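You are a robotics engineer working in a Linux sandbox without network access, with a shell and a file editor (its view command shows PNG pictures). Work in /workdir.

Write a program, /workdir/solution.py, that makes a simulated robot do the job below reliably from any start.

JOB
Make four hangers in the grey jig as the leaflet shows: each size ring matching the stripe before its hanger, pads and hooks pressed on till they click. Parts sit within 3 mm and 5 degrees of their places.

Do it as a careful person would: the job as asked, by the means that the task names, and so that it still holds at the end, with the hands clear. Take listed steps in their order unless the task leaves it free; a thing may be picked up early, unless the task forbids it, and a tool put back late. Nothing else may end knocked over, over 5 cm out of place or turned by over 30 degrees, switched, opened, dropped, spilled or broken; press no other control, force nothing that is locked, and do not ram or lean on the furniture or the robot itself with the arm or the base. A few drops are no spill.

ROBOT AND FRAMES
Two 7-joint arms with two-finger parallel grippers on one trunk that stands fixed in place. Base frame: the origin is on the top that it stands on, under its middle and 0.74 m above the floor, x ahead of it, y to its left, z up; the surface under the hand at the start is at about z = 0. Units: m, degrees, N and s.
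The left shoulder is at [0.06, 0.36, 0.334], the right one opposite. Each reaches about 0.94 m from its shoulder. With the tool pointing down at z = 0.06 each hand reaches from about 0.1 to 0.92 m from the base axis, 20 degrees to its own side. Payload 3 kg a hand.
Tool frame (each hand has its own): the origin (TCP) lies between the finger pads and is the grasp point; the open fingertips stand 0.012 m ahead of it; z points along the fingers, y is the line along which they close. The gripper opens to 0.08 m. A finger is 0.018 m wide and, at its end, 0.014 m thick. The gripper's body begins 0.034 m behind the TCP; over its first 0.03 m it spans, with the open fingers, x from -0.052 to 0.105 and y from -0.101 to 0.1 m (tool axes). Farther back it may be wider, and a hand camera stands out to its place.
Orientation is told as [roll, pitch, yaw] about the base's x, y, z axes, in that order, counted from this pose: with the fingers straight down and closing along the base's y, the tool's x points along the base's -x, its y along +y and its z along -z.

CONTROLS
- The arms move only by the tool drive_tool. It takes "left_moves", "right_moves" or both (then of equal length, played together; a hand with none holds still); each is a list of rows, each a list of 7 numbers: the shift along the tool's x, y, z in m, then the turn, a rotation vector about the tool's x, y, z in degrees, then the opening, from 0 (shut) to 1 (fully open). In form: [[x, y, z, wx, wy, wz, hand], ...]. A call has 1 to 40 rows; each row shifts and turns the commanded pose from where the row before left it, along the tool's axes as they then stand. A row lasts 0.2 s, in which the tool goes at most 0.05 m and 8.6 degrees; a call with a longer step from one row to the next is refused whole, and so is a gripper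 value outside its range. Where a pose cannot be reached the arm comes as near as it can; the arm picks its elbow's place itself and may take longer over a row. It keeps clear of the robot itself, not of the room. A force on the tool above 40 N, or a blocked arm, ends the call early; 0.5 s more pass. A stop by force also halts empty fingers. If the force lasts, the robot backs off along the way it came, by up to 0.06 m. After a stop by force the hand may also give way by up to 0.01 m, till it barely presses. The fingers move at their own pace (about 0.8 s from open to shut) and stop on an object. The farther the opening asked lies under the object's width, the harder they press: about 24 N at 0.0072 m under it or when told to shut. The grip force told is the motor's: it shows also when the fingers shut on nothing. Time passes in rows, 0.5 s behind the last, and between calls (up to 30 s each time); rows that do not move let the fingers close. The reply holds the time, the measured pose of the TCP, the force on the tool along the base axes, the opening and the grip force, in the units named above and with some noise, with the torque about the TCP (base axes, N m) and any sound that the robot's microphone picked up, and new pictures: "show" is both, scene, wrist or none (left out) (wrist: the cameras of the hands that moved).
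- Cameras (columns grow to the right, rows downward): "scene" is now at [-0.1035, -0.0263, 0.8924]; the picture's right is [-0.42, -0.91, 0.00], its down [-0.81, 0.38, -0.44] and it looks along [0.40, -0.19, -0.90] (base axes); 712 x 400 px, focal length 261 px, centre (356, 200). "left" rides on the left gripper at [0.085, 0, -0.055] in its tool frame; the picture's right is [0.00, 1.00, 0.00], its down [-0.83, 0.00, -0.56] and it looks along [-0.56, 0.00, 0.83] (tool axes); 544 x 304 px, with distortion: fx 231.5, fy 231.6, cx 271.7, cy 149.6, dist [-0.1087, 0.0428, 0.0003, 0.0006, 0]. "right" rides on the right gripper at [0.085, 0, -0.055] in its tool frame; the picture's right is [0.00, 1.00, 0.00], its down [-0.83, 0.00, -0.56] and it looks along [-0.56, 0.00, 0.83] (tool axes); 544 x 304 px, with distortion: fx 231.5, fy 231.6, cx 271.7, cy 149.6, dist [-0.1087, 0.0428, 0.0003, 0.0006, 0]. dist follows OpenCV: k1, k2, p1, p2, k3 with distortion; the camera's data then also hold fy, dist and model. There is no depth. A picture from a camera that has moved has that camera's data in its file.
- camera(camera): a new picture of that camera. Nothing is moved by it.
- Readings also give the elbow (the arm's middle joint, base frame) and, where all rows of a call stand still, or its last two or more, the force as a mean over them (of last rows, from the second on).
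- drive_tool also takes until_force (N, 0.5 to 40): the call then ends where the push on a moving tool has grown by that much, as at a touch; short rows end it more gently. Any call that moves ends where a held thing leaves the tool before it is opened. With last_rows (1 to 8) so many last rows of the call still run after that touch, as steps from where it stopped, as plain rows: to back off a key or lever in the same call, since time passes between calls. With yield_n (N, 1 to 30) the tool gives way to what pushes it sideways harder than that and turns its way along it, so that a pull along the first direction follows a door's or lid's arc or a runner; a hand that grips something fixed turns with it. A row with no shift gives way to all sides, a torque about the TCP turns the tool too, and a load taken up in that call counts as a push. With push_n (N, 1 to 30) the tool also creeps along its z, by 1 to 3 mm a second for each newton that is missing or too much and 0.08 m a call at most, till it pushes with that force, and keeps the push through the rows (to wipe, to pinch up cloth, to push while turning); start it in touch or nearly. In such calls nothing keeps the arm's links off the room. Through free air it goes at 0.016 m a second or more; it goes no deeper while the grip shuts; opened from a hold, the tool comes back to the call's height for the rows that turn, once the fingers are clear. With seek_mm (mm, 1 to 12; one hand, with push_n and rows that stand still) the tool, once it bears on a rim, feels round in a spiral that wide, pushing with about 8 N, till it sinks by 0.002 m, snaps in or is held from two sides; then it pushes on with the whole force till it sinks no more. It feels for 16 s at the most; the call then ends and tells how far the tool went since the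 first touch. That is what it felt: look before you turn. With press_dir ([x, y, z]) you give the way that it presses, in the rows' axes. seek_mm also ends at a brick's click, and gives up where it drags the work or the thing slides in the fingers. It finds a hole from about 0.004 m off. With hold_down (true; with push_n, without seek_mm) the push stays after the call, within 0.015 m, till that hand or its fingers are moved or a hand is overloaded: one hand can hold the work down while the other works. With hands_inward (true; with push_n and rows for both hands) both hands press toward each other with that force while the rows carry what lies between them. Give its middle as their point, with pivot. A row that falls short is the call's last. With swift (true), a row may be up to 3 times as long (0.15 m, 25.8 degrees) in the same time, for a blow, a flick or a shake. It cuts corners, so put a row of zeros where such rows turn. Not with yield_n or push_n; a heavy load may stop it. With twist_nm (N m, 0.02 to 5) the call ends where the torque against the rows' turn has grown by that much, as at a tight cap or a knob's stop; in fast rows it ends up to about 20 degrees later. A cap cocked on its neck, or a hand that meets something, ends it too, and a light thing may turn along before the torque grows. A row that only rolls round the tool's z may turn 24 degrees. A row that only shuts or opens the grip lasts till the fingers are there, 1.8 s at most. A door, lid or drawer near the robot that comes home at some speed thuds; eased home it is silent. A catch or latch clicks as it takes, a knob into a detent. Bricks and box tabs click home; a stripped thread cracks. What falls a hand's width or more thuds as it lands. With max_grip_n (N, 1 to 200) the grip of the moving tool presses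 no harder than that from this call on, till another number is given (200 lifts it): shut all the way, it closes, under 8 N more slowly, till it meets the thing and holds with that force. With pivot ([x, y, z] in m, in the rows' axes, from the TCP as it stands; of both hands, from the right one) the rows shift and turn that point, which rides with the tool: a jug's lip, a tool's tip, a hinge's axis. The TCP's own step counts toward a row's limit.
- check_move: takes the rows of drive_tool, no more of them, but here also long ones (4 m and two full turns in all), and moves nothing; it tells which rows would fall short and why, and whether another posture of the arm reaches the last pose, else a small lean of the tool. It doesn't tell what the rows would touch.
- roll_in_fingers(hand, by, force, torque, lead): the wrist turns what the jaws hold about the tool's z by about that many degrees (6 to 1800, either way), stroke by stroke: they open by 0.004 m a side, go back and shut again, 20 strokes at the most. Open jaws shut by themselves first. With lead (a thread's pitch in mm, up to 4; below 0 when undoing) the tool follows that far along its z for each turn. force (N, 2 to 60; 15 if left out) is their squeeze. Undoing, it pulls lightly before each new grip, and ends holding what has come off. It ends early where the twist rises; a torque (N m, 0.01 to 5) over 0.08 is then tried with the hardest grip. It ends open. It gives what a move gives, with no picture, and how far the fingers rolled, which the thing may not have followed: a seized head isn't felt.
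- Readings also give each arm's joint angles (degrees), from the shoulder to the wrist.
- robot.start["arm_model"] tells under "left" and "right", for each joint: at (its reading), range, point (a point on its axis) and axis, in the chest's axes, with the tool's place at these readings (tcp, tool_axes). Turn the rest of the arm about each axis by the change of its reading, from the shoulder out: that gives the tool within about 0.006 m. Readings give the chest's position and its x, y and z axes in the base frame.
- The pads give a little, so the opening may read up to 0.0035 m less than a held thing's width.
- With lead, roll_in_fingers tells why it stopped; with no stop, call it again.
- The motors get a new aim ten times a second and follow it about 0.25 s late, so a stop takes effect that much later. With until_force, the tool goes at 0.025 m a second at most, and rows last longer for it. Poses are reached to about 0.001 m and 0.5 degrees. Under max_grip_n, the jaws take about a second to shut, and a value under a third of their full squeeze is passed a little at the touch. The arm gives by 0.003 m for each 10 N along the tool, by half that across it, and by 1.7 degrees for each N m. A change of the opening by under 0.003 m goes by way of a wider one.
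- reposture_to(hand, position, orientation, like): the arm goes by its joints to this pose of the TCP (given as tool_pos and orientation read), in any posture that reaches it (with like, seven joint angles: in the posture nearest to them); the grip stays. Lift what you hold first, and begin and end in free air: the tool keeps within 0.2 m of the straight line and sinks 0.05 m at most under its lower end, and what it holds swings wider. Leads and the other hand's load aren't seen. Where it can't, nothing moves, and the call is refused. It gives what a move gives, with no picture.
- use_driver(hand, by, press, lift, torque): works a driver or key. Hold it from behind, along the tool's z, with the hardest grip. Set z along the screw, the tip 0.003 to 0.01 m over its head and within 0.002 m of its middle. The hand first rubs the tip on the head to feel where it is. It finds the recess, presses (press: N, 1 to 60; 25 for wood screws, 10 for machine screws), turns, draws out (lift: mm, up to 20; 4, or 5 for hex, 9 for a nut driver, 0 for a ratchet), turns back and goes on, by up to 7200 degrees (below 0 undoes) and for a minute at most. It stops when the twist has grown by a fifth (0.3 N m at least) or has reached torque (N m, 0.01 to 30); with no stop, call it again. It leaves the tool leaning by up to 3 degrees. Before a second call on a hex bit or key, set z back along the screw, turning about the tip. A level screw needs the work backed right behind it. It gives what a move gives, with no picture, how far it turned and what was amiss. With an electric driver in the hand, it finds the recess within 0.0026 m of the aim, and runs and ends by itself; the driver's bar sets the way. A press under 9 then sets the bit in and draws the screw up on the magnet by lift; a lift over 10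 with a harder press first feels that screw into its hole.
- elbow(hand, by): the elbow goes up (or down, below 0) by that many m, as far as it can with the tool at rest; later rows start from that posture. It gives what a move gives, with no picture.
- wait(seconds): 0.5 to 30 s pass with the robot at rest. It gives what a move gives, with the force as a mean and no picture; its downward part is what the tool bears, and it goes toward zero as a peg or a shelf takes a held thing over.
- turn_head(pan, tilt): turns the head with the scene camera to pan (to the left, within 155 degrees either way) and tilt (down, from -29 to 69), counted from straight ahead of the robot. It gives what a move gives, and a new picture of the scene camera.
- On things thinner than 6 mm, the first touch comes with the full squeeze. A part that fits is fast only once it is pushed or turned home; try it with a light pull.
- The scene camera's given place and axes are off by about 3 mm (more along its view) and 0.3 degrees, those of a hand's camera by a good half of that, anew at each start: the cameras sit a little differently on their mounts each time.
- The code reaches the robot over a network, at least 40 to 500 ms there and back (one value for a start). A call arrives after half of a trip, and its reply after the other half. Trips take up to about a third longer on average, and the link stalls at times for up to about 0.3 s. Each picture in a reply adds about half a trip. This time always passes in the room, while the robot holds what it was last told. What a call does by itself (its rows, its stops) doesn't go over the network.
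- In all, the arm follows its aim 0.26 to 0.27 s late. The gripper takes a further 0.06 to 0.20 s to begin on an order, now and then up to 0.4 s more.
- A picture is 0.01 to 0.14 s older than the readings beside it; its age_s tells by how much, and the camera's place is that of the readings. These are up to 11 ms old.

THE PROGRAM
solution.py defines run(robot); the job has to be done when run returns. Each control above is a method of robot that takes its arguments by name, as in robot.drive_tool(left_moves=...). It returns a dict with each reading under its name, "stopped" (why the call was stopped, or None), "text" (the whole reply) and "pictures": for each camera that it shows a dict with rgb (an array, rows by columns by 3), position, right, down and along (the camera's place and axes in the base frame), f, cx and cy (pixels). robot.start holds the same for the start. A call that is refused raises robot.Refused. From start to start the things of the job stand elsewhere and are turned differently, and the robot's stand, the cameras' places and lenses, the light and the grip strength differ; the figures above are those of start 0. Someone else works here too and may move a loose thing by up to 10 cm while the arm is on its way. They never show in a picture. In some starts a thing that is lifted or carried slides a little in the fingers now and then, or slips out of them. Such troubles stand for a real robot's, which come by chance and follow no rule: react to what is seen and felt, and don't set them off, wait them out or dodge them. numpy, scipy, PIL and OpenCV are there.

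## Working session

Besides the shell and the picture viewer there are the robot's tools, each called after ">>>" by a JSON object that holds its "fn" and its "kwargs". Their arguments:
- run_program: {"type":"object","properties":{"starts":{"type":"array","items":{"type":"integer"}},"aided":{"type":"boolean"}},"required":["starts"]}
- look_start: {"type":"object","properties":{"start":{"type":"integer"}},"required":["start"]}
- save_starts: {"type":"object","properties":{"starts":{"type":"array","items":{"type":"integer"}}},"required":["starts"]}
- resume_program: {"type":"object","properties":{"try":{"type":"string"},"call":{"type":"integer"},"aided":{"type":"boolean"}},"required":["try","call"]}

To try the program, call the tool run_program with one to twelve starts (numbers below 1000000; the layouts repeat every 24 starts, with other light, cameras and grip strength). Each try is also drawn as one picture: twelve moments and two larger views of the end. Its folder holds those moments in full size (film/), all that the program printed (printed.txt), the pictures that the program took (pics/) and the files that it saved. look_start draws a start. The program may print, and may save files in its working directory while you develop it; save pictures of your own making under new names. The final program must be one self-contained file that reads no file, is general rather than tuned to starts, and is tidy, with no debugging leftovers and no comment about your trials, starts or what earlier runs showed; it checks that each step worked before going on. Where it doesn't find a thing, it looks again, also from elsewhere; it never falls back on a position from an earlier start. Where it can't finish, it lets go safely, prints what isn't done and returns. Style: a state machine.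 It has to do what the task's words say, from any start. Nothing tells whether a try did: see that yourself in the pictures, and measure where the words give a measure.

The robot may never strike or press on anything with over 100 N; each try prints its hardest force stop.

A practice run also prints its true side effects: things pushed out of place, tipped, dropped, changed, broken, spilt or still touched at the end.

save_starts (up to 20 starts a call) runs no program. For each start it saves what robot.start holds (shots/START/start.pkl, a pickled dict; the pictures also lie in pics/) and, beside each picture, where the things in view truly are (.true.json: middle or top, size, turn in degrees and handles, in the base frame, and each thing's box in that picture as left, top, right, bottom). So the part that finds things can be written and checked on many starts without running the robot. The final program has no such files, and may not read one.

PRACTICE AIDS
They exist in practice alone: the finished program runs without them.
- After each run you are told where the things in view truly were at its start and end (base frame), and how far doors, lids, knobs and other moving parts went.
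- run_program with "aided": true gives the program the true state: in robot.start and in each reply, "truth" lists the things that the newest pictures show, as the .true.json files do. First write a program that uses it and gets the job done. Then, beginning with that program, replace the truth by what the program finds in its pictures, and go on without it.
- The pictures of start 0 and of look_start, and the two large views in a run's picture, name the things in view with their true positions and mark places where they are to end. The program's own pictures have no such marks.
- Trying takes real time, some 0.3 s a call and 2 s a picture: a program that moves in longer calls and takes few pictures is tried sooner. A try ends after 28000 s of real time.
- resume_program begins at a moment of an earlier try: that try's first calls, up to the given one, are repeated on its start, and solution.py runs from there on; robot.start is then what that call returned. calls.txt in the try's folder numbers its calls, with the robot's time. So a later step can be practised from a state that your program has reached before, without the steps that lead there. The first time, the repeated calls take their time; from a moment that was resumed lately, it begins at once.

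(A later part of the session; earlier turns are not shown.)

View /workdir/v/a.png

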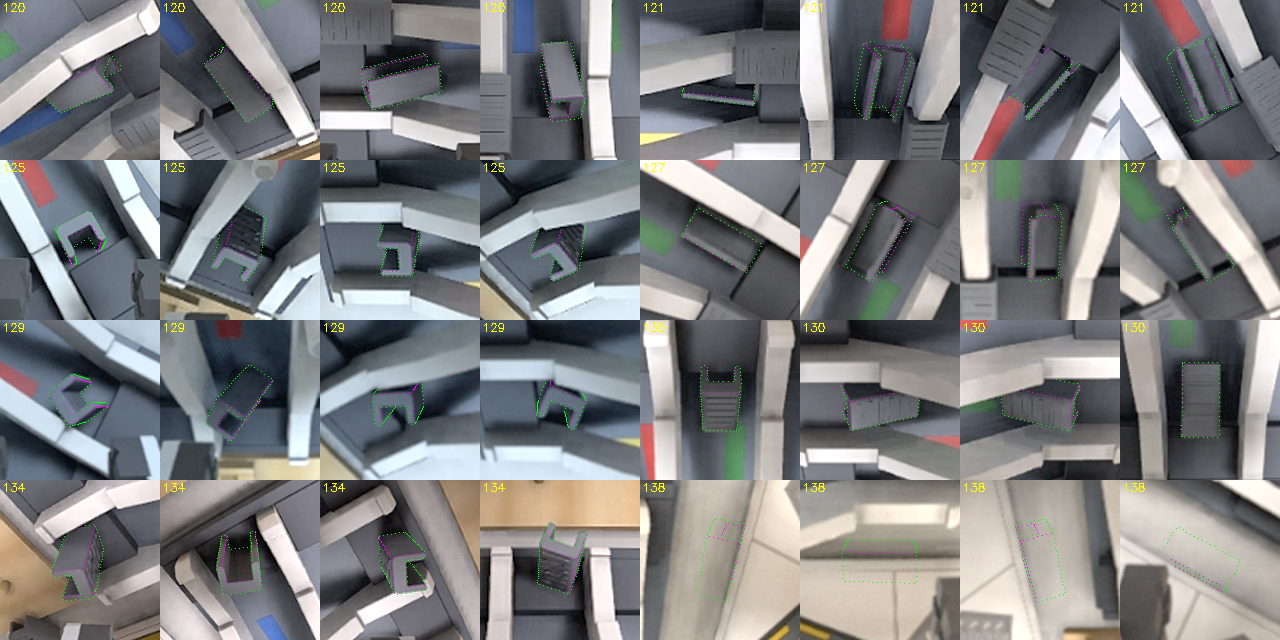

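```bash
cd /workdir && ls && wc -l src/*.py && cat src_041/[a-z]_*.py | diff - solution.py && echo same && cat build.sh mk.sh
```

```text
build.sh
dev
mk.sh
mont.py
pics
runs
shots
solution.py
src
src_022
src_027
src_029
src_033
src_035
src_036
src_038
src_039
src_041
start0
t2.py
tools_truth.py
v
    19 src/a_head.py
   210 src/b_geom.py
   108 src/c_shapes.py
   126 src/d_kin.py
    97 src/e_view.py
   128 src/f_world.py
    99 src/g_fit.py
   106 src/h_station.py
   380 src/i_parts.py
   334 src/m_arm.py
   387 src/n_plan.py
   481 src/z_job.py
  2475 total
same
#!/bin/bash
# build.sh -> dev/core.py (library)
cd /workdir; cat src/[a-z]_*.py > dev/core.py
#!/bin/bash
cd /workdir; ./build.sh; cat dev/core.py dev/rec.py dev/main.py > solution.py; cp solution.py dev/full.py; python -c "import solution"
```

```bash
cd /workdir && diff -ru src_041 src
```

```text
diff -ru src_041/a_head.py src/a_head.py
--- src_041/a_head.py	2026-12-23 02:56:53.519635616 +0000
+++ src/a_head.py	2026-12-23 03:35:56.834131706 +0000
@@ -6,6 +6,7 @@
 import copy
 import heapq
 import itertools
+from collections import Counter
 from contextlib import suppress
 from dataclasses import dataclass, field, replace
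 from functools import cached_property, lru_cache
diff -ru src_041/f_world.py src/f_world.py
--- src_041/f_world.py	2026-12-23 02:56:53.519503305 +0000
+++ src/f_world.py	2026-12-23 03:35:56.834712997 +0000
@@ -11,7 +11,7 @@
         self.mounts += [Thing("column", COLUMN, pose((x, y, 0))) for x, y, _ in shoulders]
         self.keep_outs = [Thing("keep-out", KEEP_OUT, pose((x, y, 0)), 0) for x, y, _ in shoulders]
         self.table = Thing("table", TABLE, pose(), 0.001)
-        self.jig = None
+        self.jig, self.kit = None, Counter(KIT)
         self.room, self.boards, self.parts, self.reserved = [], [], [], []
 
     def set_jig(self, frame):
@@ -32,9 +32,27 @@
     def loose_parts(self):
         return [part for part in self.parts if not part.fitted]
 
+    @property
+    def rack_slots(self):
+        return [board.frame @ slot for board in self.boards if board.kind == "rack" for slot in RACK_SLOTS]
+
     def missing(self, name):
         """How many such parts of the kit have not been found."""
-        return KIT[name] - sum(part.name == name for part in self.parts)
+        return self.kit[name] - sum(part.name == name for part in self.parts)
+
+    def is_trapped(self, part):
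+        """Whether a loose part lies in the jig, where the hangers may shut it in."""
+        return part.kind != "body" and (abs(to_local(self.jig.frame, part.middle)) < JIG.half)[:2].all()
+
+    def unite(self, body, colour):
+        """Makes one thing of a fitted body and the parts on it: a hanger, which goes by the colour of its stripe."""
+        members = [part for part in self.parts if part.fitted and abs(to_local(body.frame, part.middle)[1]) < 0.01]
+        if len(members) > 1:
+            self.kit.subtract(part.name for part in members)
+            body.colour, body.shape = colour, Shape([to_world(inverse(body.frame) @ part.frame, piece)
+                                                     for part in members for piece in part.shape.pieces], 4)
+            self.kit[body.name] += 1
+            self.parts = self.without(*members).parts + [body]
 
     def without(self, *parts):
         world = copy.copy(self)
diff -ru src_041/i_parts.py src/i_parts.py
--- src_041/i_parts.py	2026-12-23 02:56:53.519767966 +0000
+++ src/i_parts.py	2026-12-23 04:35:36.412479268 +0000
@@ -215,6 +215,11 @@
     return chosen
 
 
+def faces(eye, part):
+    """Whether a part shows its form to an eye: a hook does not when it is seen edge-on."""
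+    return part.kind != "hook" or abs(unit(eye - part.middle) @ part.frame[:3, 1]) > 0.3
+
+
 def right_way_up(pad, views, screens):
     """A pad's outline is much the same on each of its four long faces; its channel and its ribs tell them apart."""
     def merit(guess):
@@ -227,6 +232,13 @@
                 for roll in (0, 90, 180, 270)), key=merit)
 
 
+def right_way_round(hook, views, screens):
+    """Which way a hook's tip points shows only in views of its flat side."""
+    views = [view for view in views if faces(view.eye, hook)]
+    return max((replace(hook, frame=hook.frame @ pose(axes=turn(Z, yaw))) for yaw in (0, 180)),
+               key=lambda guess: certainty(guess, views, screens))
+
+
 def settled(part, world):
     """The part as it comes to rest when it is let go just above a level place."""
     up = max((part.frame[:3, :3] @ turn(X, tilt)[2] for tilt in REST_TILTS[part.kind]), key=lambda up: up[2])
@@ -329,9 +341,9 @@
         least = SURE if guess.kind != "body" and world.jig.distance(guess.middle) < 0.012 else enough
         if (guess.certainty > least and world.missing(guess.name) and world.overhang(guess.middle) < 0
                 and not any(guess.overlaps(part) for part in world.parts)):
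-            if guess.kind == "pad":
-                screens = world.screens(guess.middle)
-                guess = right_way_up(guess, best_views(guess.middle, views, screens, 6), screens)
+            if guess.kind in ("pad", "hook"):
+                screens, orient = world.screens(guess.middle), right_way_up if guess.kind == "pad" else right_way_round
+                guess = orient(guess, best_views(guess.middle, views, screens, 6), screens)
             world.parts.append(guess)
 
 
@@ -340,8 +352,7 @@
     low, high = TABLE_SPAN
     expected = [part for part in world.parts if not part.fitted]
     if around is None:
-        expected += [Thing("body", SHAPES["body"], board.frame @ slot)
-                     for board in world.boards if board.kind == "rack" for slot in RACK_SLOTS]
+        expected += [Thing("body", SHAPES["body"], slot) for slot in world.rack_slots]
     else:
         middle = to_local(world.jig.frame, around)[:2]
         low, high = np.maximum(low, middle - reach), np.minimum(high, middle + reach)
diff -ru src_041/m_arm.py src/m_arm.py
--- src_041/m_arm.py	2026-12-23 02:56:53.519706486 +0000
+++ src/m_arm.py	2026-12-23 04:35:36.413301070 +0000
@@ -301,17 +301,14 @@
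     def grip_has_changed(self):
         return self.held is not None and abs(self.width - self.held_width) > 0.0025
 
-    def aim(self, target, distance, unlike=(), yaws=range(0, 360, 30), pitches=(0, 17, 34, 55), hidden_by=()):
-        """The cost and posture of the best view of a target from another side than the given views."""
+    def aim(self, target, distance, yaws=range(0, 360, 30), pitches=(0, 17, 34, 55), drawback=lambda eye: 0):
+        """The cost and posture of the best view of a target, counting in a drawback of each place for the camera."""
         best = (np.inf, None)
         options = []
-        marks = target + 0.008 * np.vstack([X, -X, Y, -Y, Z])
         for yaw, pitch in itertools.product(yaws, pitches):
             tool = pose(target, tool_axes(yaw, pitch)) @ pose(-to_world(CAMERA_MOUNT, distance * Z))
             eye = (tool @ CAMERA_MOUNT)[:3, 3]
-            apart = min([angle_between(eye - target, view.eye - target) for view in unlike], default=90)
-            hidden = np.any([thing.hides(eye, marks) for thing in hidden_by], axis=0).mean()
-            cost = max(0, 45 - apart) / 5 + 20 * hidden + max(0, 30 - angle_between(eye - target, Z)) / 20
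+            cost = drawback(eye) + max(0, 30 - angle_between(eye - target, Z)) / 20
             options.append((cost, norm(spin_of(inverse(self.tool) @ tool)), tool))
         for cost, turning, tool in sorted(options, key=lambda option: option[0] + option[1] / 3):
             if cost + turning / 3 + 2 > best[0]:
diff -ru src_041/n_plan.py src/n_plan.py
--- src_041/n_plan.py	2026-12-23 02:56:53.519790176 +0000
+++ src/n_plan.py	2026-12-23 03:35:56.835424589 +0000
@@ -15,14 +15,15 @@
 
 # The turns (degrees) that a part may have in its seat, each with its cost.
 TURNS_IN_SEAT = {"body": {0: 0, 180: 3}, "pad": {0: 0, 180: 0},
-                 "ring": dict.fromkeys(range(0, 360, 30), 0), "hook": {0: 0}}
+                 "ring": dict.fromkeys(range(0, 360, 30), 0), "hook": {0: 0}, "hanger": {0: 0}}
 
 
 @dataclass(eq=False)
 class Seat:
-    """The place of one part, in the jig or on a body there."""
+    """The place of one part, in the jig or on a body there, with the colour of the stripe before it."""
     label: str
-    name: tuple
+    kind: str
+    colour: str
     frame: np.ndarray
     part: Thing = None
 
@@ -281,8 +282,9 @@
 def seat_goals(part, grasp, seats):
     """Tool frames, with their cost and seat, that put a held part into one of the seats."""
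     possible = not grasp.rough and grasp.slant < (100 if part.kind == "body" else STEEPEST)
+    turns = TURNS_IN_SEAT["hanger" if part.kind == "body" and part.colour else part.kind]
     return [(cost + 0.1 * rank, seat.frame @ pose(axes=turn(Z, yaw)) @ inverse(grasp.hold), seat)
-            for rank, seat in enumerate(seats) for yaw, cost in TURNS_IN_SEAT[part.kind].items() if possible]
+            for rank, seat in enumerate(seats) for yaw, cost in turns.items() if possible]
 
 
 def spot_goals(part, grasp, spots):
diff -ru src_041/z_job.py src/z_job.py
--- src_041/z_job.py	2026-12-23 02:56:53.519552746 +0000
+++ src/z_job.py	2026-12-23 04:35:36.414354283 +0000
@@ -17,7 +17,7 @@
 def leaflet_seats(jig, colours):
     """All seats in the leaflet's order: bodies, pads, rings, hooks. Hanger 1 is the farthest."""
     hangers = list(enumerate(zip(JIG_SLOTS[::-1], colours[::-1]), 1))
-    return [Seat(f"{kind} of hanger {number}", (kind, colour if kind == "ring" else ""), jig @ slot @ place)
+    return [Seat(f"{kind} of hanger {number}", kind, colour, jig @ slot @ place)
             for kind, places in (("body", [pose()]), ("pad", PAD_SEATS), ("ring", [RING_SEAT]), ("hook", [HOOK_SEAT]))
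             for number, (slot, colour) in hangers for place in places]
 
@@ -60,10 +60,10 @@
     def due_seats(self):
         """The open seats of the leaflet's first unfinished step."""
         empty = [seat for seat in self.seats if not seat.part]
-        return [seat for seat in empty if seat.name[0] == empty[0].name[0]]
+        return [seat for seat in empty if seat.kind == empty[0].kind]
 
     def seats_for(self, part):
-        return [seat for seat in self.due_seats if seat.name == part.name]
+        return [seat for seat in self.due_seats if seat.kind == part.kind and part.colour in ("", seat.colour)]
 
     def setbacks_at(self, part):
         return sum(1 for place in self.setbacks if norm((place - part.middle)[:2]) < 0.02)
@@ -93,10 +93,17 @@
 
     def close_view(self, part, views):
         """One more picture of a part, from another side than the given ones."""
-        for arm in self.arms_for(part.middle):
+        def drawback(eye):
+            apart = min([angle_between(eye - target, view.eye - target) for view in views], default=90)
+            hidden = np.any([thing.hides(eye, marks) for thing in screens], axis=0).mean()
+            edge_on = not any(faces(place, part) for place in [eye] + [view.eye for view in views[-2:]])
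+            return max(0, 45 - apart) / 5 + 20 * hidden + 6 * edge_on
+
+        target, screens = part.middle, self.world.screens(part.middle, part)
+        marks = target + 0.008 * np.vstack([X, -X, Y, -Y, Z])
+        for arm in self.arms_for(target):
             arm.other.park()
-            screens = self.world.screens(part.middle, part)
-            found = arm.view(part.middle, (0.19, 0.23, 0.27), unlike=views, hidden_by=screens)
+            found = arm.view(target, (0.19, 0.23, 0.27), drawback=drawback)
             if found:
                 return found
         return []
@@ -111,7 +118,8 @@
                 near = [part for part in self.world.parts
                         if part.name == sought.name and not part.fitted and norm(part.middle - sought.middle) < 0.025]
                 sought = min(near, key=lambda part: norm(part.middle - sought.middle), default=sought)
-                is_clear = sought.certainty > (PERHAPS if sought.kind == "body" else SURE)
+                is_clear = (sought.certainty > (PERHAPS if sought.kind == "body" else SURE)
+                            and any(faces(view.eye, sought) for view in views[-3:]))
                 if near and is_clear and (sought.tilt < 5 or len(views) > 2):
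                     break
         if len(views) < 2 or sought not in self.world.parts:
@@ -243,10 +251,11 @@
         return self.choose
 
     def choose(self):
-        """Takes a part for the step that is due."""
+        """Takes a part for the step that is due. One that lies in the jig goes before all others."""
         if not self.due_seats:
             return self.final_check
-        parts = [part for part in self.world.loose_parts if self.seats_for(part) and self.setbacks_at(part) < 8]
+        parts = [part for part in self.world.loose_parts if self.setbacks_at(part) < 8]
+        parts = list(filter(self.world.is_trapped, parts)) or list(filter(self.seats_for, parts))
         astray = self.part and self.world.missing(self.part.name) and not self.part.fitted
         if not parts or astray and not self.searches:
             return self.search if self.searches < MOST_SEARCHES else self.finish
@@ -281,8 +290,25 @@
                 return self.pick
             if self.turn_to(in_the_way(arms, world, part, goals, movable, ends)):
                 return self.inspect
+        if world.is_trapped(part):
+            return self.plan_lift_out
         raise Trouble(f"there is no way to take the {part.kind}")
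 
+    def plan_lift_out(self):
+        """A hanger that shuts the chosen part in goes to the rack. Its seat is due again once the part is out."""
+        world, trapped = self.world, self.part
+        filled = [seat for seat in self.seats if seat.kind == "body" and seat.part]
+        for seat in sorted(filled, key=lambda seat: abs(to_local(seat.frame, trapped.middle)[1])):
+            hanger = self.part = seat.part
+            world.unite(hanger, seat.colour)
+            free = [replace(seat, frame=slot) for slot in world.rack_slots
+                    if min(map(replace(hanger, frame=slot).gap, world.loose_parts)) > 0.004]
+            if self.adopt(plan_transfer(self.arms_for(hanger.middle), world, hanger, self.goals(seat_goals, free))):
+                seat.part, hanger.fitted = None, False
+                return self.pick
+        self.part = trapped
+        raise Trouble(f"the {trapped.kind} is shut in by the hangers")
+
     def pick(self):
         """Grips the part, after a last look at it. A rough grasp is light, so that the part does not shoot out."""
         arm, part, grasp = self.arm, self.part, self.grasp
@@ -359,7 +385,8 @@
                 if is_in and arm.clicks == clicks and not arm.grip_has_changed:
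                     arm.stay(8, push_n=force, press_dir=down)
             if arm.clicks > clicks if fitting.presses else is_in:
-                self.placing.seat.part, self.part.fitted, self.searches, self.world.reserved = self.part, True, 0, []
+                self.placing.seat.part, self.part.fitted = self.part, self.placing.seat in self.seats
+                self.searches, self.world.reserved = 0, []
                 return self.release
             arm.glide([shifted(arm.tool, (fitting.depth + 0.008) * up)], 0.005)
             self.check_hold(has_failed=True)
@@ -432,7 +459,7 @@
         """Looks at the finished hangers from three sides. All their other parts are locked to the bodies."""
         views = self.check_jig()
         for seat in self.seats:
-            if seat.part.kind == "body":
+            if seat.kind == "body":
                 screens = self.world.screens(seat.part.middle, seat.part)
                 self.check_seat(seat, best_views(seat.part.middle, views, screens))
         return self.finish
```

```bash
cd /workdir && cat src/e_view.py src/g_fit.py src/f_world.py
```

```text
# ---------------------------------------------------------------------------------------------------- pictures

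OPPONENTS = np.array([(1, 0), (-0.5, 0.866), (-0.5, -0.866)], np.float32)
HUES = {"yellow": 50, "red": 0, "green": 132, "blue": -143}


@dataclass
class Lens:
    """What is learnt about one camera: how it really sits on its mount, its colour cast and how vivid it is."""
    offset: np.ndarray = field(default_factory=pose)
    cast: np.ndarray = field(default_factory=lambda: np.zeros(2, np.float32))
    vividness: float = 1.0


class View:
    """A picture with its camera's pose and with the robot's own parts that stand before it."""

    def __init__(self, picture, lens, blockers=()):
        axes = Rotation.from_matrix(np.column_stack([picture[k] for k in ("right", "down", "along")])).as_matrix()
        self.told = pose(picture["position"], axes)
        self.lens, self.blockers = lens, list(blockers)
        self.focus = float(picture["f"]), float(picture.get("fy", picture["f"]))
        self.centre = float(picture["cx"]), float(picture["cy"])
        self.distortion = [float(value) for value in picture.get("dist", np.zeros(5))]
        self.rgb = np.asarray(picture["rgb"])
        self.smooth = cv2.GaussianBlur(np.float32(self.rgb), (0, 0), 0.7)

    @property
    def frame(self):
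        return self.told @ self.lens.offset

    @property
    def eye(self):
        return self.frame[:3, 3]

    def project(self, points):
        return self.pixels(*np.moveaxis(to_local(self.frame, points), -1, 0))

    def pixels(self, right, down, along):
        along = np.maximum(along, 1e-3)
        x, y = np.clip(right / along, -4, 4), np.clip(down / along, -4, 4)
        k1, k2, p1, p2, k3 = self.distortion
        r2 = x * x + y * y
        stretch = 1 + r2 * (k1 + r2 * (k2 + r2 * k3)) + 2 * (p2 * x + p1 * y)
        return np.stack([(x * stretch + p2 * r2) * self.focus[0] + self.centre[0],
                         (y * stretch + p1 * r2) * self.focus[1] + self.centre[1]], axis=-1)

    def outline(self, things):
        """A mask of the pixels that the things cover."""
        mask = np.zeros(self.rgb.shape[:2], np.uint8)
        for thing in things:
            for piece in thing.shape.pieces:
                corners = to_world(thing.frame, piece)
                if to_local(self.frame, corners)[:, 2].max() > 0.02:
                    pixels = np.round(self.project(corners) * 16).astype(np.int32)
                    cv2.fillConvexPoly(mask, cv2.convexHull(pixels), 1, shift=4)
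        return mask

    @cached_property
    def free(self):
        free = 1 - cv2.dilate(self.outline(self.blockers), np.ones((7, 7), np.uint8))
        return np.pad(free[3:-3, 3:-3], 3)

    def shows(self, points, things=()):
        """Which points lie in the picture and are hidden neither by the robot nor by one of the things."""
        shown = sample(self.free, self.project(points)) > 0
        eye, middle = self.eye, points.mean(0)
        line, spread = np.linspace(eye, middle, 16), norm(points - middle).max() + norm(middle - eye) / 30
        for thing in things:
            if thing.distance(line).min() < spread:
                shown &= ~thing.hides(eye, points + 1.5 * MM * unit(eye - points))
        return shown

    @property
    def chroma(self):
        """Two colour coordinates for each pixel (toward red, toward yellow) that do not depend on the shading."""
        return (np.log(self.smooth + 8) @ OPPONENTS - self.lens.cast) / self.lens.vividness


def sample(image, pixels):
    flat = np.asarray(pixels, np.float32).reshape(-1, 2)
    width = min(len(flat), 1024) + 1
    rows = np.concatenate([flat, np.zeros((width - len(flat) % width, 2), np.float32)]).reshape(-1, width, 2)
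    values = cv2.remap(image, rows, None, cv2.INTER_LINEAR).reshape((-1,) + image.shape[2:])
    return values[:len(flat)].reshape(np.shape(pixels)[:-1] + image.shape[2:])


def tinted(chroma, hue, least, spread=16):
    """How surely (0 to 1) a chroma has a hue and is at least that strong."""
    off = (np.degrees(np.arctan2(chroma[..., 1], chroma[..., 0])) - hue + 180) % 360 - 180
    return ramp(norm(chroma), 0.7 * least, 1.3 * least) * ramp(abs(off), 1.4 * spread, 0.6 * spread)


def ramp(values, none, full):
    return np.clip((values - none) / (full - none), 0, 1).astype(np.float32)


# ------------------------------------------------------------------------------------ fitting shapes to pictures

@dataclass
class Edges:
    """Points on a thing's visible edges: in its own frame, and in a picture with their outward normals.

    Lower edges melt into the thing's shadow, so their lengths count for less.
    """
    points: np.ndarray
    pixels: np.ndarray
    normals: np.ndarray
    lengths: np.ndarray
    outer: np.ndarray


def visible_edges(view, thing, screens=(), creases=True):
    shape = thing.shape
    to_eye = unit(to_local(thing.frame, view.eye) - shape.edge)
    front_a, front_b = (shape.face_a * to_eye).sum(1) > 0, (shape.face_b * to_eye).sum(1) > 0
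    outer = front_a != front_b
    sharp = (shape.face_a * shape.face_b).sum(1) < 0.65
    chosen = np.flatnonzero(outer | (front_a & sharp & creases))
    places = to_world(thing.frame, shape.edge[chosen])
    outward = unit(shape.face_a + shape.face_b)[chosen] @ thing.frame[:3, :3].T
    pixels = view.project(places)
    along = view.project(places + MM * shape.tangent[chosen] @ thing.frame[:3, :3].T) - pixels
    normals = unit(along[:, ::-1] * (1, -1))
    normals *= np.where(((view.project(places + MM * outward) - pixels) * normals).sum(1) < 0, -1, 1)[:, None]
    shown = view.shows(places + 0.3 * MM * outward, [thing, *screens])
    lengths = norm(along) * shape.length[chosen] / MM * np.where(outward[:, 2] < -0.5, 0.35, 1)
    return Edges(shape.edge[chosen][shown], pixels[shown], normals[shown], lengths[shown], outer[chosen][shown])


def find_edges(view, edges, reach):
    """For each edge point, how far out along its normal the picture's edge lies (px) and how clear that is (0 to 1)."""
    offsets = np.arange(-reach - 1, reach + 1.1, 0.5)
    lines = edges.pixels[:, None] + offsets[:, None] * edges.normals[:, None]
    sideways = edges.normals[:, None, ::-1] * (1, -1)
    left, middle, right = (sample(view.smooth, lines + side * sideways) for side in (-1, 0, 1))
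    profile = (left + middle + right) / 3
    step = norm(profile[:, 2:] - profile[:, :-2]) + 1e-6
    slant = norm(right - left)[:, 1:-1] / 2 / step
    contrast = step / (norm(profile[:, 1:-1]) + 40)
    clear = contrast ** 2 / (contrast ** 2 + 0.02 ** 2) / (1 + (slant / 0.45) ** 4)
    before, here, after = step[:, :-2], step[:, 1:-1], step[:, 2:]
    peaks = np.where((here >= before) & (here > after), clear[:, 1:-1], 0)
    merit = peaks * contrast[:, 1:-1] ** 0.3 * np.exp(-(offsets[2:-2] / reach) ** 2)
    best = (np.arange(len(merit)), merit.argmax(1))
    between = (after - before)[best] / np.maximum(2 * (2 * here - before - after)[best], 1e-6)
    return offsets[2:-2][best[1]] + 0.5 * np.clip(between, -0.5, 0.5), peaks[best]


def fit(thing, views, screens=(), reaches=(6, 4, 3, 2, 1.5), shift_mm=10, turn_deg=20, about=None, creases=True):
    """Moves a thing till its edges lie on the pictures'.

    Edges are sought within each reach (mm) in turn. Shift and turn say how far the thing may be off, along and about
    the axes of the given frame; without one, of the base's axes through its middle.
    """
    start, about = thing.frame, pose(thing.middle) if about is None else about
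    pivot = about[:3, 3]
    scaled = np.kron(np.eye(2), about[:3, :3]) / np.r_[np.ones(3) * shift_mm * MM, np.radians(np.ones(3) * turn_deg)]
    stiffness = scaled @ scaled.T
    for reach_mm in reaches:
        slopes, errors, weights, scales = [np.zeros((0, 6))], [], [], []
        for view in views:
            edges = visible_edges(view, thing, screens, creases)
            if len(edges.points) > 3:
                reach = np.clip(round(reach_mm * MM * view.focus[0] / norm(thing.middle - view.eye)), 2, 14)
                offsets, clear = find_edges(view, edges, reach)
                places = to_world(thing.frame, edges.points)
                moved = view.project(places[:, None] + 1e-4 * np.eye(3)) - edges.pixels[:, None]
                slope = np.einsum("nij,nj->ni", moved, edges.normals) / 1e-4
                slopes.append(np.hstack([slope, np.cross(places - pivot, slope)]))
                errors.extend(offsets)
                weights.extend(clear * edges.lengths * np.where(edges.outer, 0.3, 0.2))
                scales.extend([reach / 3] * len(offsets))
        slopes = np.vstack(slopes)
        drift = np.r_[pivot - about[:3, 3], spin_of(thing.frame[:3, :3] @ start[:3, :3].T)]
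        change = np.zeros(6)
        for width in (4, 2, 1, 1):
            misfit = (errors - slopes @ change) / np.multiply(scales, width)
            weighted = slopes.T * (weights / (1 + misfit ** 2) ** 2)
            change = np.linalg.solve(weighted @ slopes + stiffness, weighted @ errors - stiffness @ drift)
        thing.frame = pose(pivot + change[:3], spin(change[3:])) @ shifted(thing.frame, -pivot)
        pivot = pivot + change[:3]


def edge_support(thing, views, screens=(), creases=False):
    """The share of a thing's visible edges that the pictures bear out."""
    found, total = 0.0, 10.0
    for view in views:
        edges = visible_edges(view, thing, screens, creases)
        if len(edges.points):
            offsets, clear = find_edges(view, edges, 2)
            found += edges.lengths @ (clear * np.exp(-(offsets / 1.2) ** 2))
            total += edges.lengths.sum()
    return found / total


# ------------------------------------------------------------------------------------------ the model of the room

KIT = {("body", ""): 4, ("pad", ""): 8, ("hook", ""): 4, **{("ring", colour): 1 for colour in HUES}}


class World:
    """All that the robot has to keep clear of."""

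    def __init__(self, shoulders):
        self.mounts = [Thing("post", POST, pose(), 0.003)]
        self.mounts += [Thing("column", COLUMN, pose((x, y, 0))) for x, y, _ in shoulders]
        self.keep_outs = [Thing("keep-out", KEEP_OUT, pose((x, y, 0)), 0) for x, y, _ in shoulders]
        self.table = Thing("table", TABLE, pose(), 0.001)
        self.jig, self.kit = None, Counter(KIT)
        self.room, self.boards, self.parts, self.reserved = [], [], [], []

    def set_jig(self, frame):
        self.jig = Thing("jig", JIG, frame, 0.001)
        self.room = [Thing("leaflet", LEAFLET, frame, 0.008), Thing("boxes", BOXES, frame, 0.0015),
                     Thing("clothes", CLOTHES, frame, 0.003)]
        self.room += [Thing("wall", shape, frame, 0.01) for shape in (WALLS, SHELF, RAIL)]

    @property
    def supports(self):
        return [self.table] + self.boards + ([self.jig] if self.jig else [])

    @property
    def guards(self):
        return [Thing("guard", COLUMN_GUARD, column.frame, 0.001) for column in self.keep_outs]

    @property
    def loose_parts(self):
        return [part for part in self.parts if not part.fitted]

    @property
    def rack_slots(self):
        return [board.frame @ slot for board in self.boards if board.kind == "rack" for slot in RACK_SLOTS]

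    def missing(self, name):
        """How many such parts of the kit have not been found."""
        return self.kit[name] - sum(part.name == name for part in self.parts)

    def is_trapped(self, part):
        """Whether a loose part lies in the jig, where the hangers may shut it in."""
        return part.kind != "body" and (abs(to_local(self.jig.frame, part.middle)) < JIG.half)[:2].all()

    def unite(self, body, colour):
        """Makes one thing of a fitted body and the parts on it: a hanger, which goes by the colour of its stripe."""
        members = [part for part in self.parts if part.fitted and abs(to_local(body.frame, part.middle)[1]) < 0.01]
        if len(members) > 1:
            self.kit.subtract(part.name for part in members)
            body.colour, body.shape = colour, Shape([to_world(inverse(body.frame) @ part.frame, piece)
                                                     for part in members for piece in part.shape.pieces], 4)
            self.kit[body.name] += 1
            self.parts = self.without(*members).parts + [body]

    def without(self, *parts):
        world = copy.copy(self)
        world.parts = [part for part in self.parts if part not in parts]
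        return world

    def things(self, *left_out):
        return [thing for thing in self.mounts + self.supports + self.room + self.parts if thing not in left_out]

    def near(self, point, reach, *left_out):
        distances = {thing: thing.distance(point) for thing in self.things(*left_out)}
        return sorted((thing for thing in distances if distances[thing] < reach), key=distances.get)

    def screens(self, point, *left_out):
        """The things that may hide a place from a camera."""
        return [thing for thing in self.near(point, 0.16, *left_out)
                if thing.kind not in ("table", "wall", "clothes", "leaflet")]

    def gaps(self, balls, *left_out):
        """For each row of balls, the least gap to a thing."""
        flat = balls.reshape(-1, 4)
        gaps = np.full(len(flat), 0.05)
        for thing in self.things(*left_out):
            local = to_local(thing.frame, flat[:, :3])
            radii = flat[:, 3] + SELF_ROOM * (thing.kind == "column")
            close = (abs(local - thing.shape.middle) - thing.shape.half).max(1) - radii < gaps
            if close.any():
                gaps[close] = np.minimum(gaps[close], thing.shape.distance(local[close]) - radii[close])
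        return gaps.reshape(balls.shape[:-1]).min(-1)

    def overhang(self, points, far_side=True):
        """How far points lie outside the free part of the table top; negative within it."""
        flat = to_local(self.jig.frame, points)[..., :2]
        return np.maximum(TABLE_SPAN[0] - flat, flat - TABLE_SPAN[1] - (not far_side, 0)).max(-1)

    def off_columns(self, point):
        """The level shift to a point from the axis of the nearer arm's column."""
        return min(((point - column.frame[:3, 3]) * (X + Y) for column in self.keep_outs), key=norm)

    def floor(self, points):
        """The heights of the supports under points."""
        above, below = 100 * Z, points * (1, 1, 0)
        return 100 * (1 - np.min([thing.shape.entry(to_local(thing.frame, above), to_local(thing.frame, below))[0]
                                  for thing in self.supports], axis=0))

    def has_room_for(self, part):
        """Whether a part that is set down so is wholly on one level of the table and apart from other things."""
        points = to_world(part.frame, part.shape.points[::5])
        return (self.overhang(points).max() < -0.02 and np.ptp(self.floor(points)) < MM
                and all(part.gap(thing) > 0.008 for thing in self.near(part.middle, 0.16, *self.supports)))

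    def free_spots(self, part):
        """Level places near a part, with the most room to other things, to a reserved way and to the table's edge."""
        xs, ys = (np.arange(low + 0.07, high - 0.07, 0.02) for low, high in TABLE_SPAN.T)
        spots = to_world(self.jig.frame, [(x, y, 0) for x in xs for y in ys])
        spots[:, 2] = self.floor(spots)
        level = spots[:, 2] < 0.01
        for offset in lathe([(14, 0), (28, 0), (min(part.shape.radius / MM + 12, 50), 0)], 10):
            level &= abs(self.floor(spots + offset) - spots[:, 2]) < MM
        spots = spots[level]
        rooms = [thing.distance(spots + 0.015 * Z) / (0.13 if thing.top[2] > 0.035 else 0.06)
                 for thing in self.things(part, *self.supports) + self.reserved]
        rooms += [mount.distance(spots + 0.1 * Z) / 0.25 for mount in self.mounts if mount.kind == "column"]
        rooms += [-self.overhang(spots, far_side=False) / 0.22]
        costs = norm(spots - part.middle) - np.minimum(np.min(rooms, axis=0), 1)
        chosen = []
        count, apart = (30, 0.05) if part.kind == "body" else (3, 0.15)
        for spot in spots[np.argsort(costs)]:
            if len(chosen) < count and all(norm(spot - other) > apart for other in chosen):
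                chosen.append(spot)
        return chosen
```

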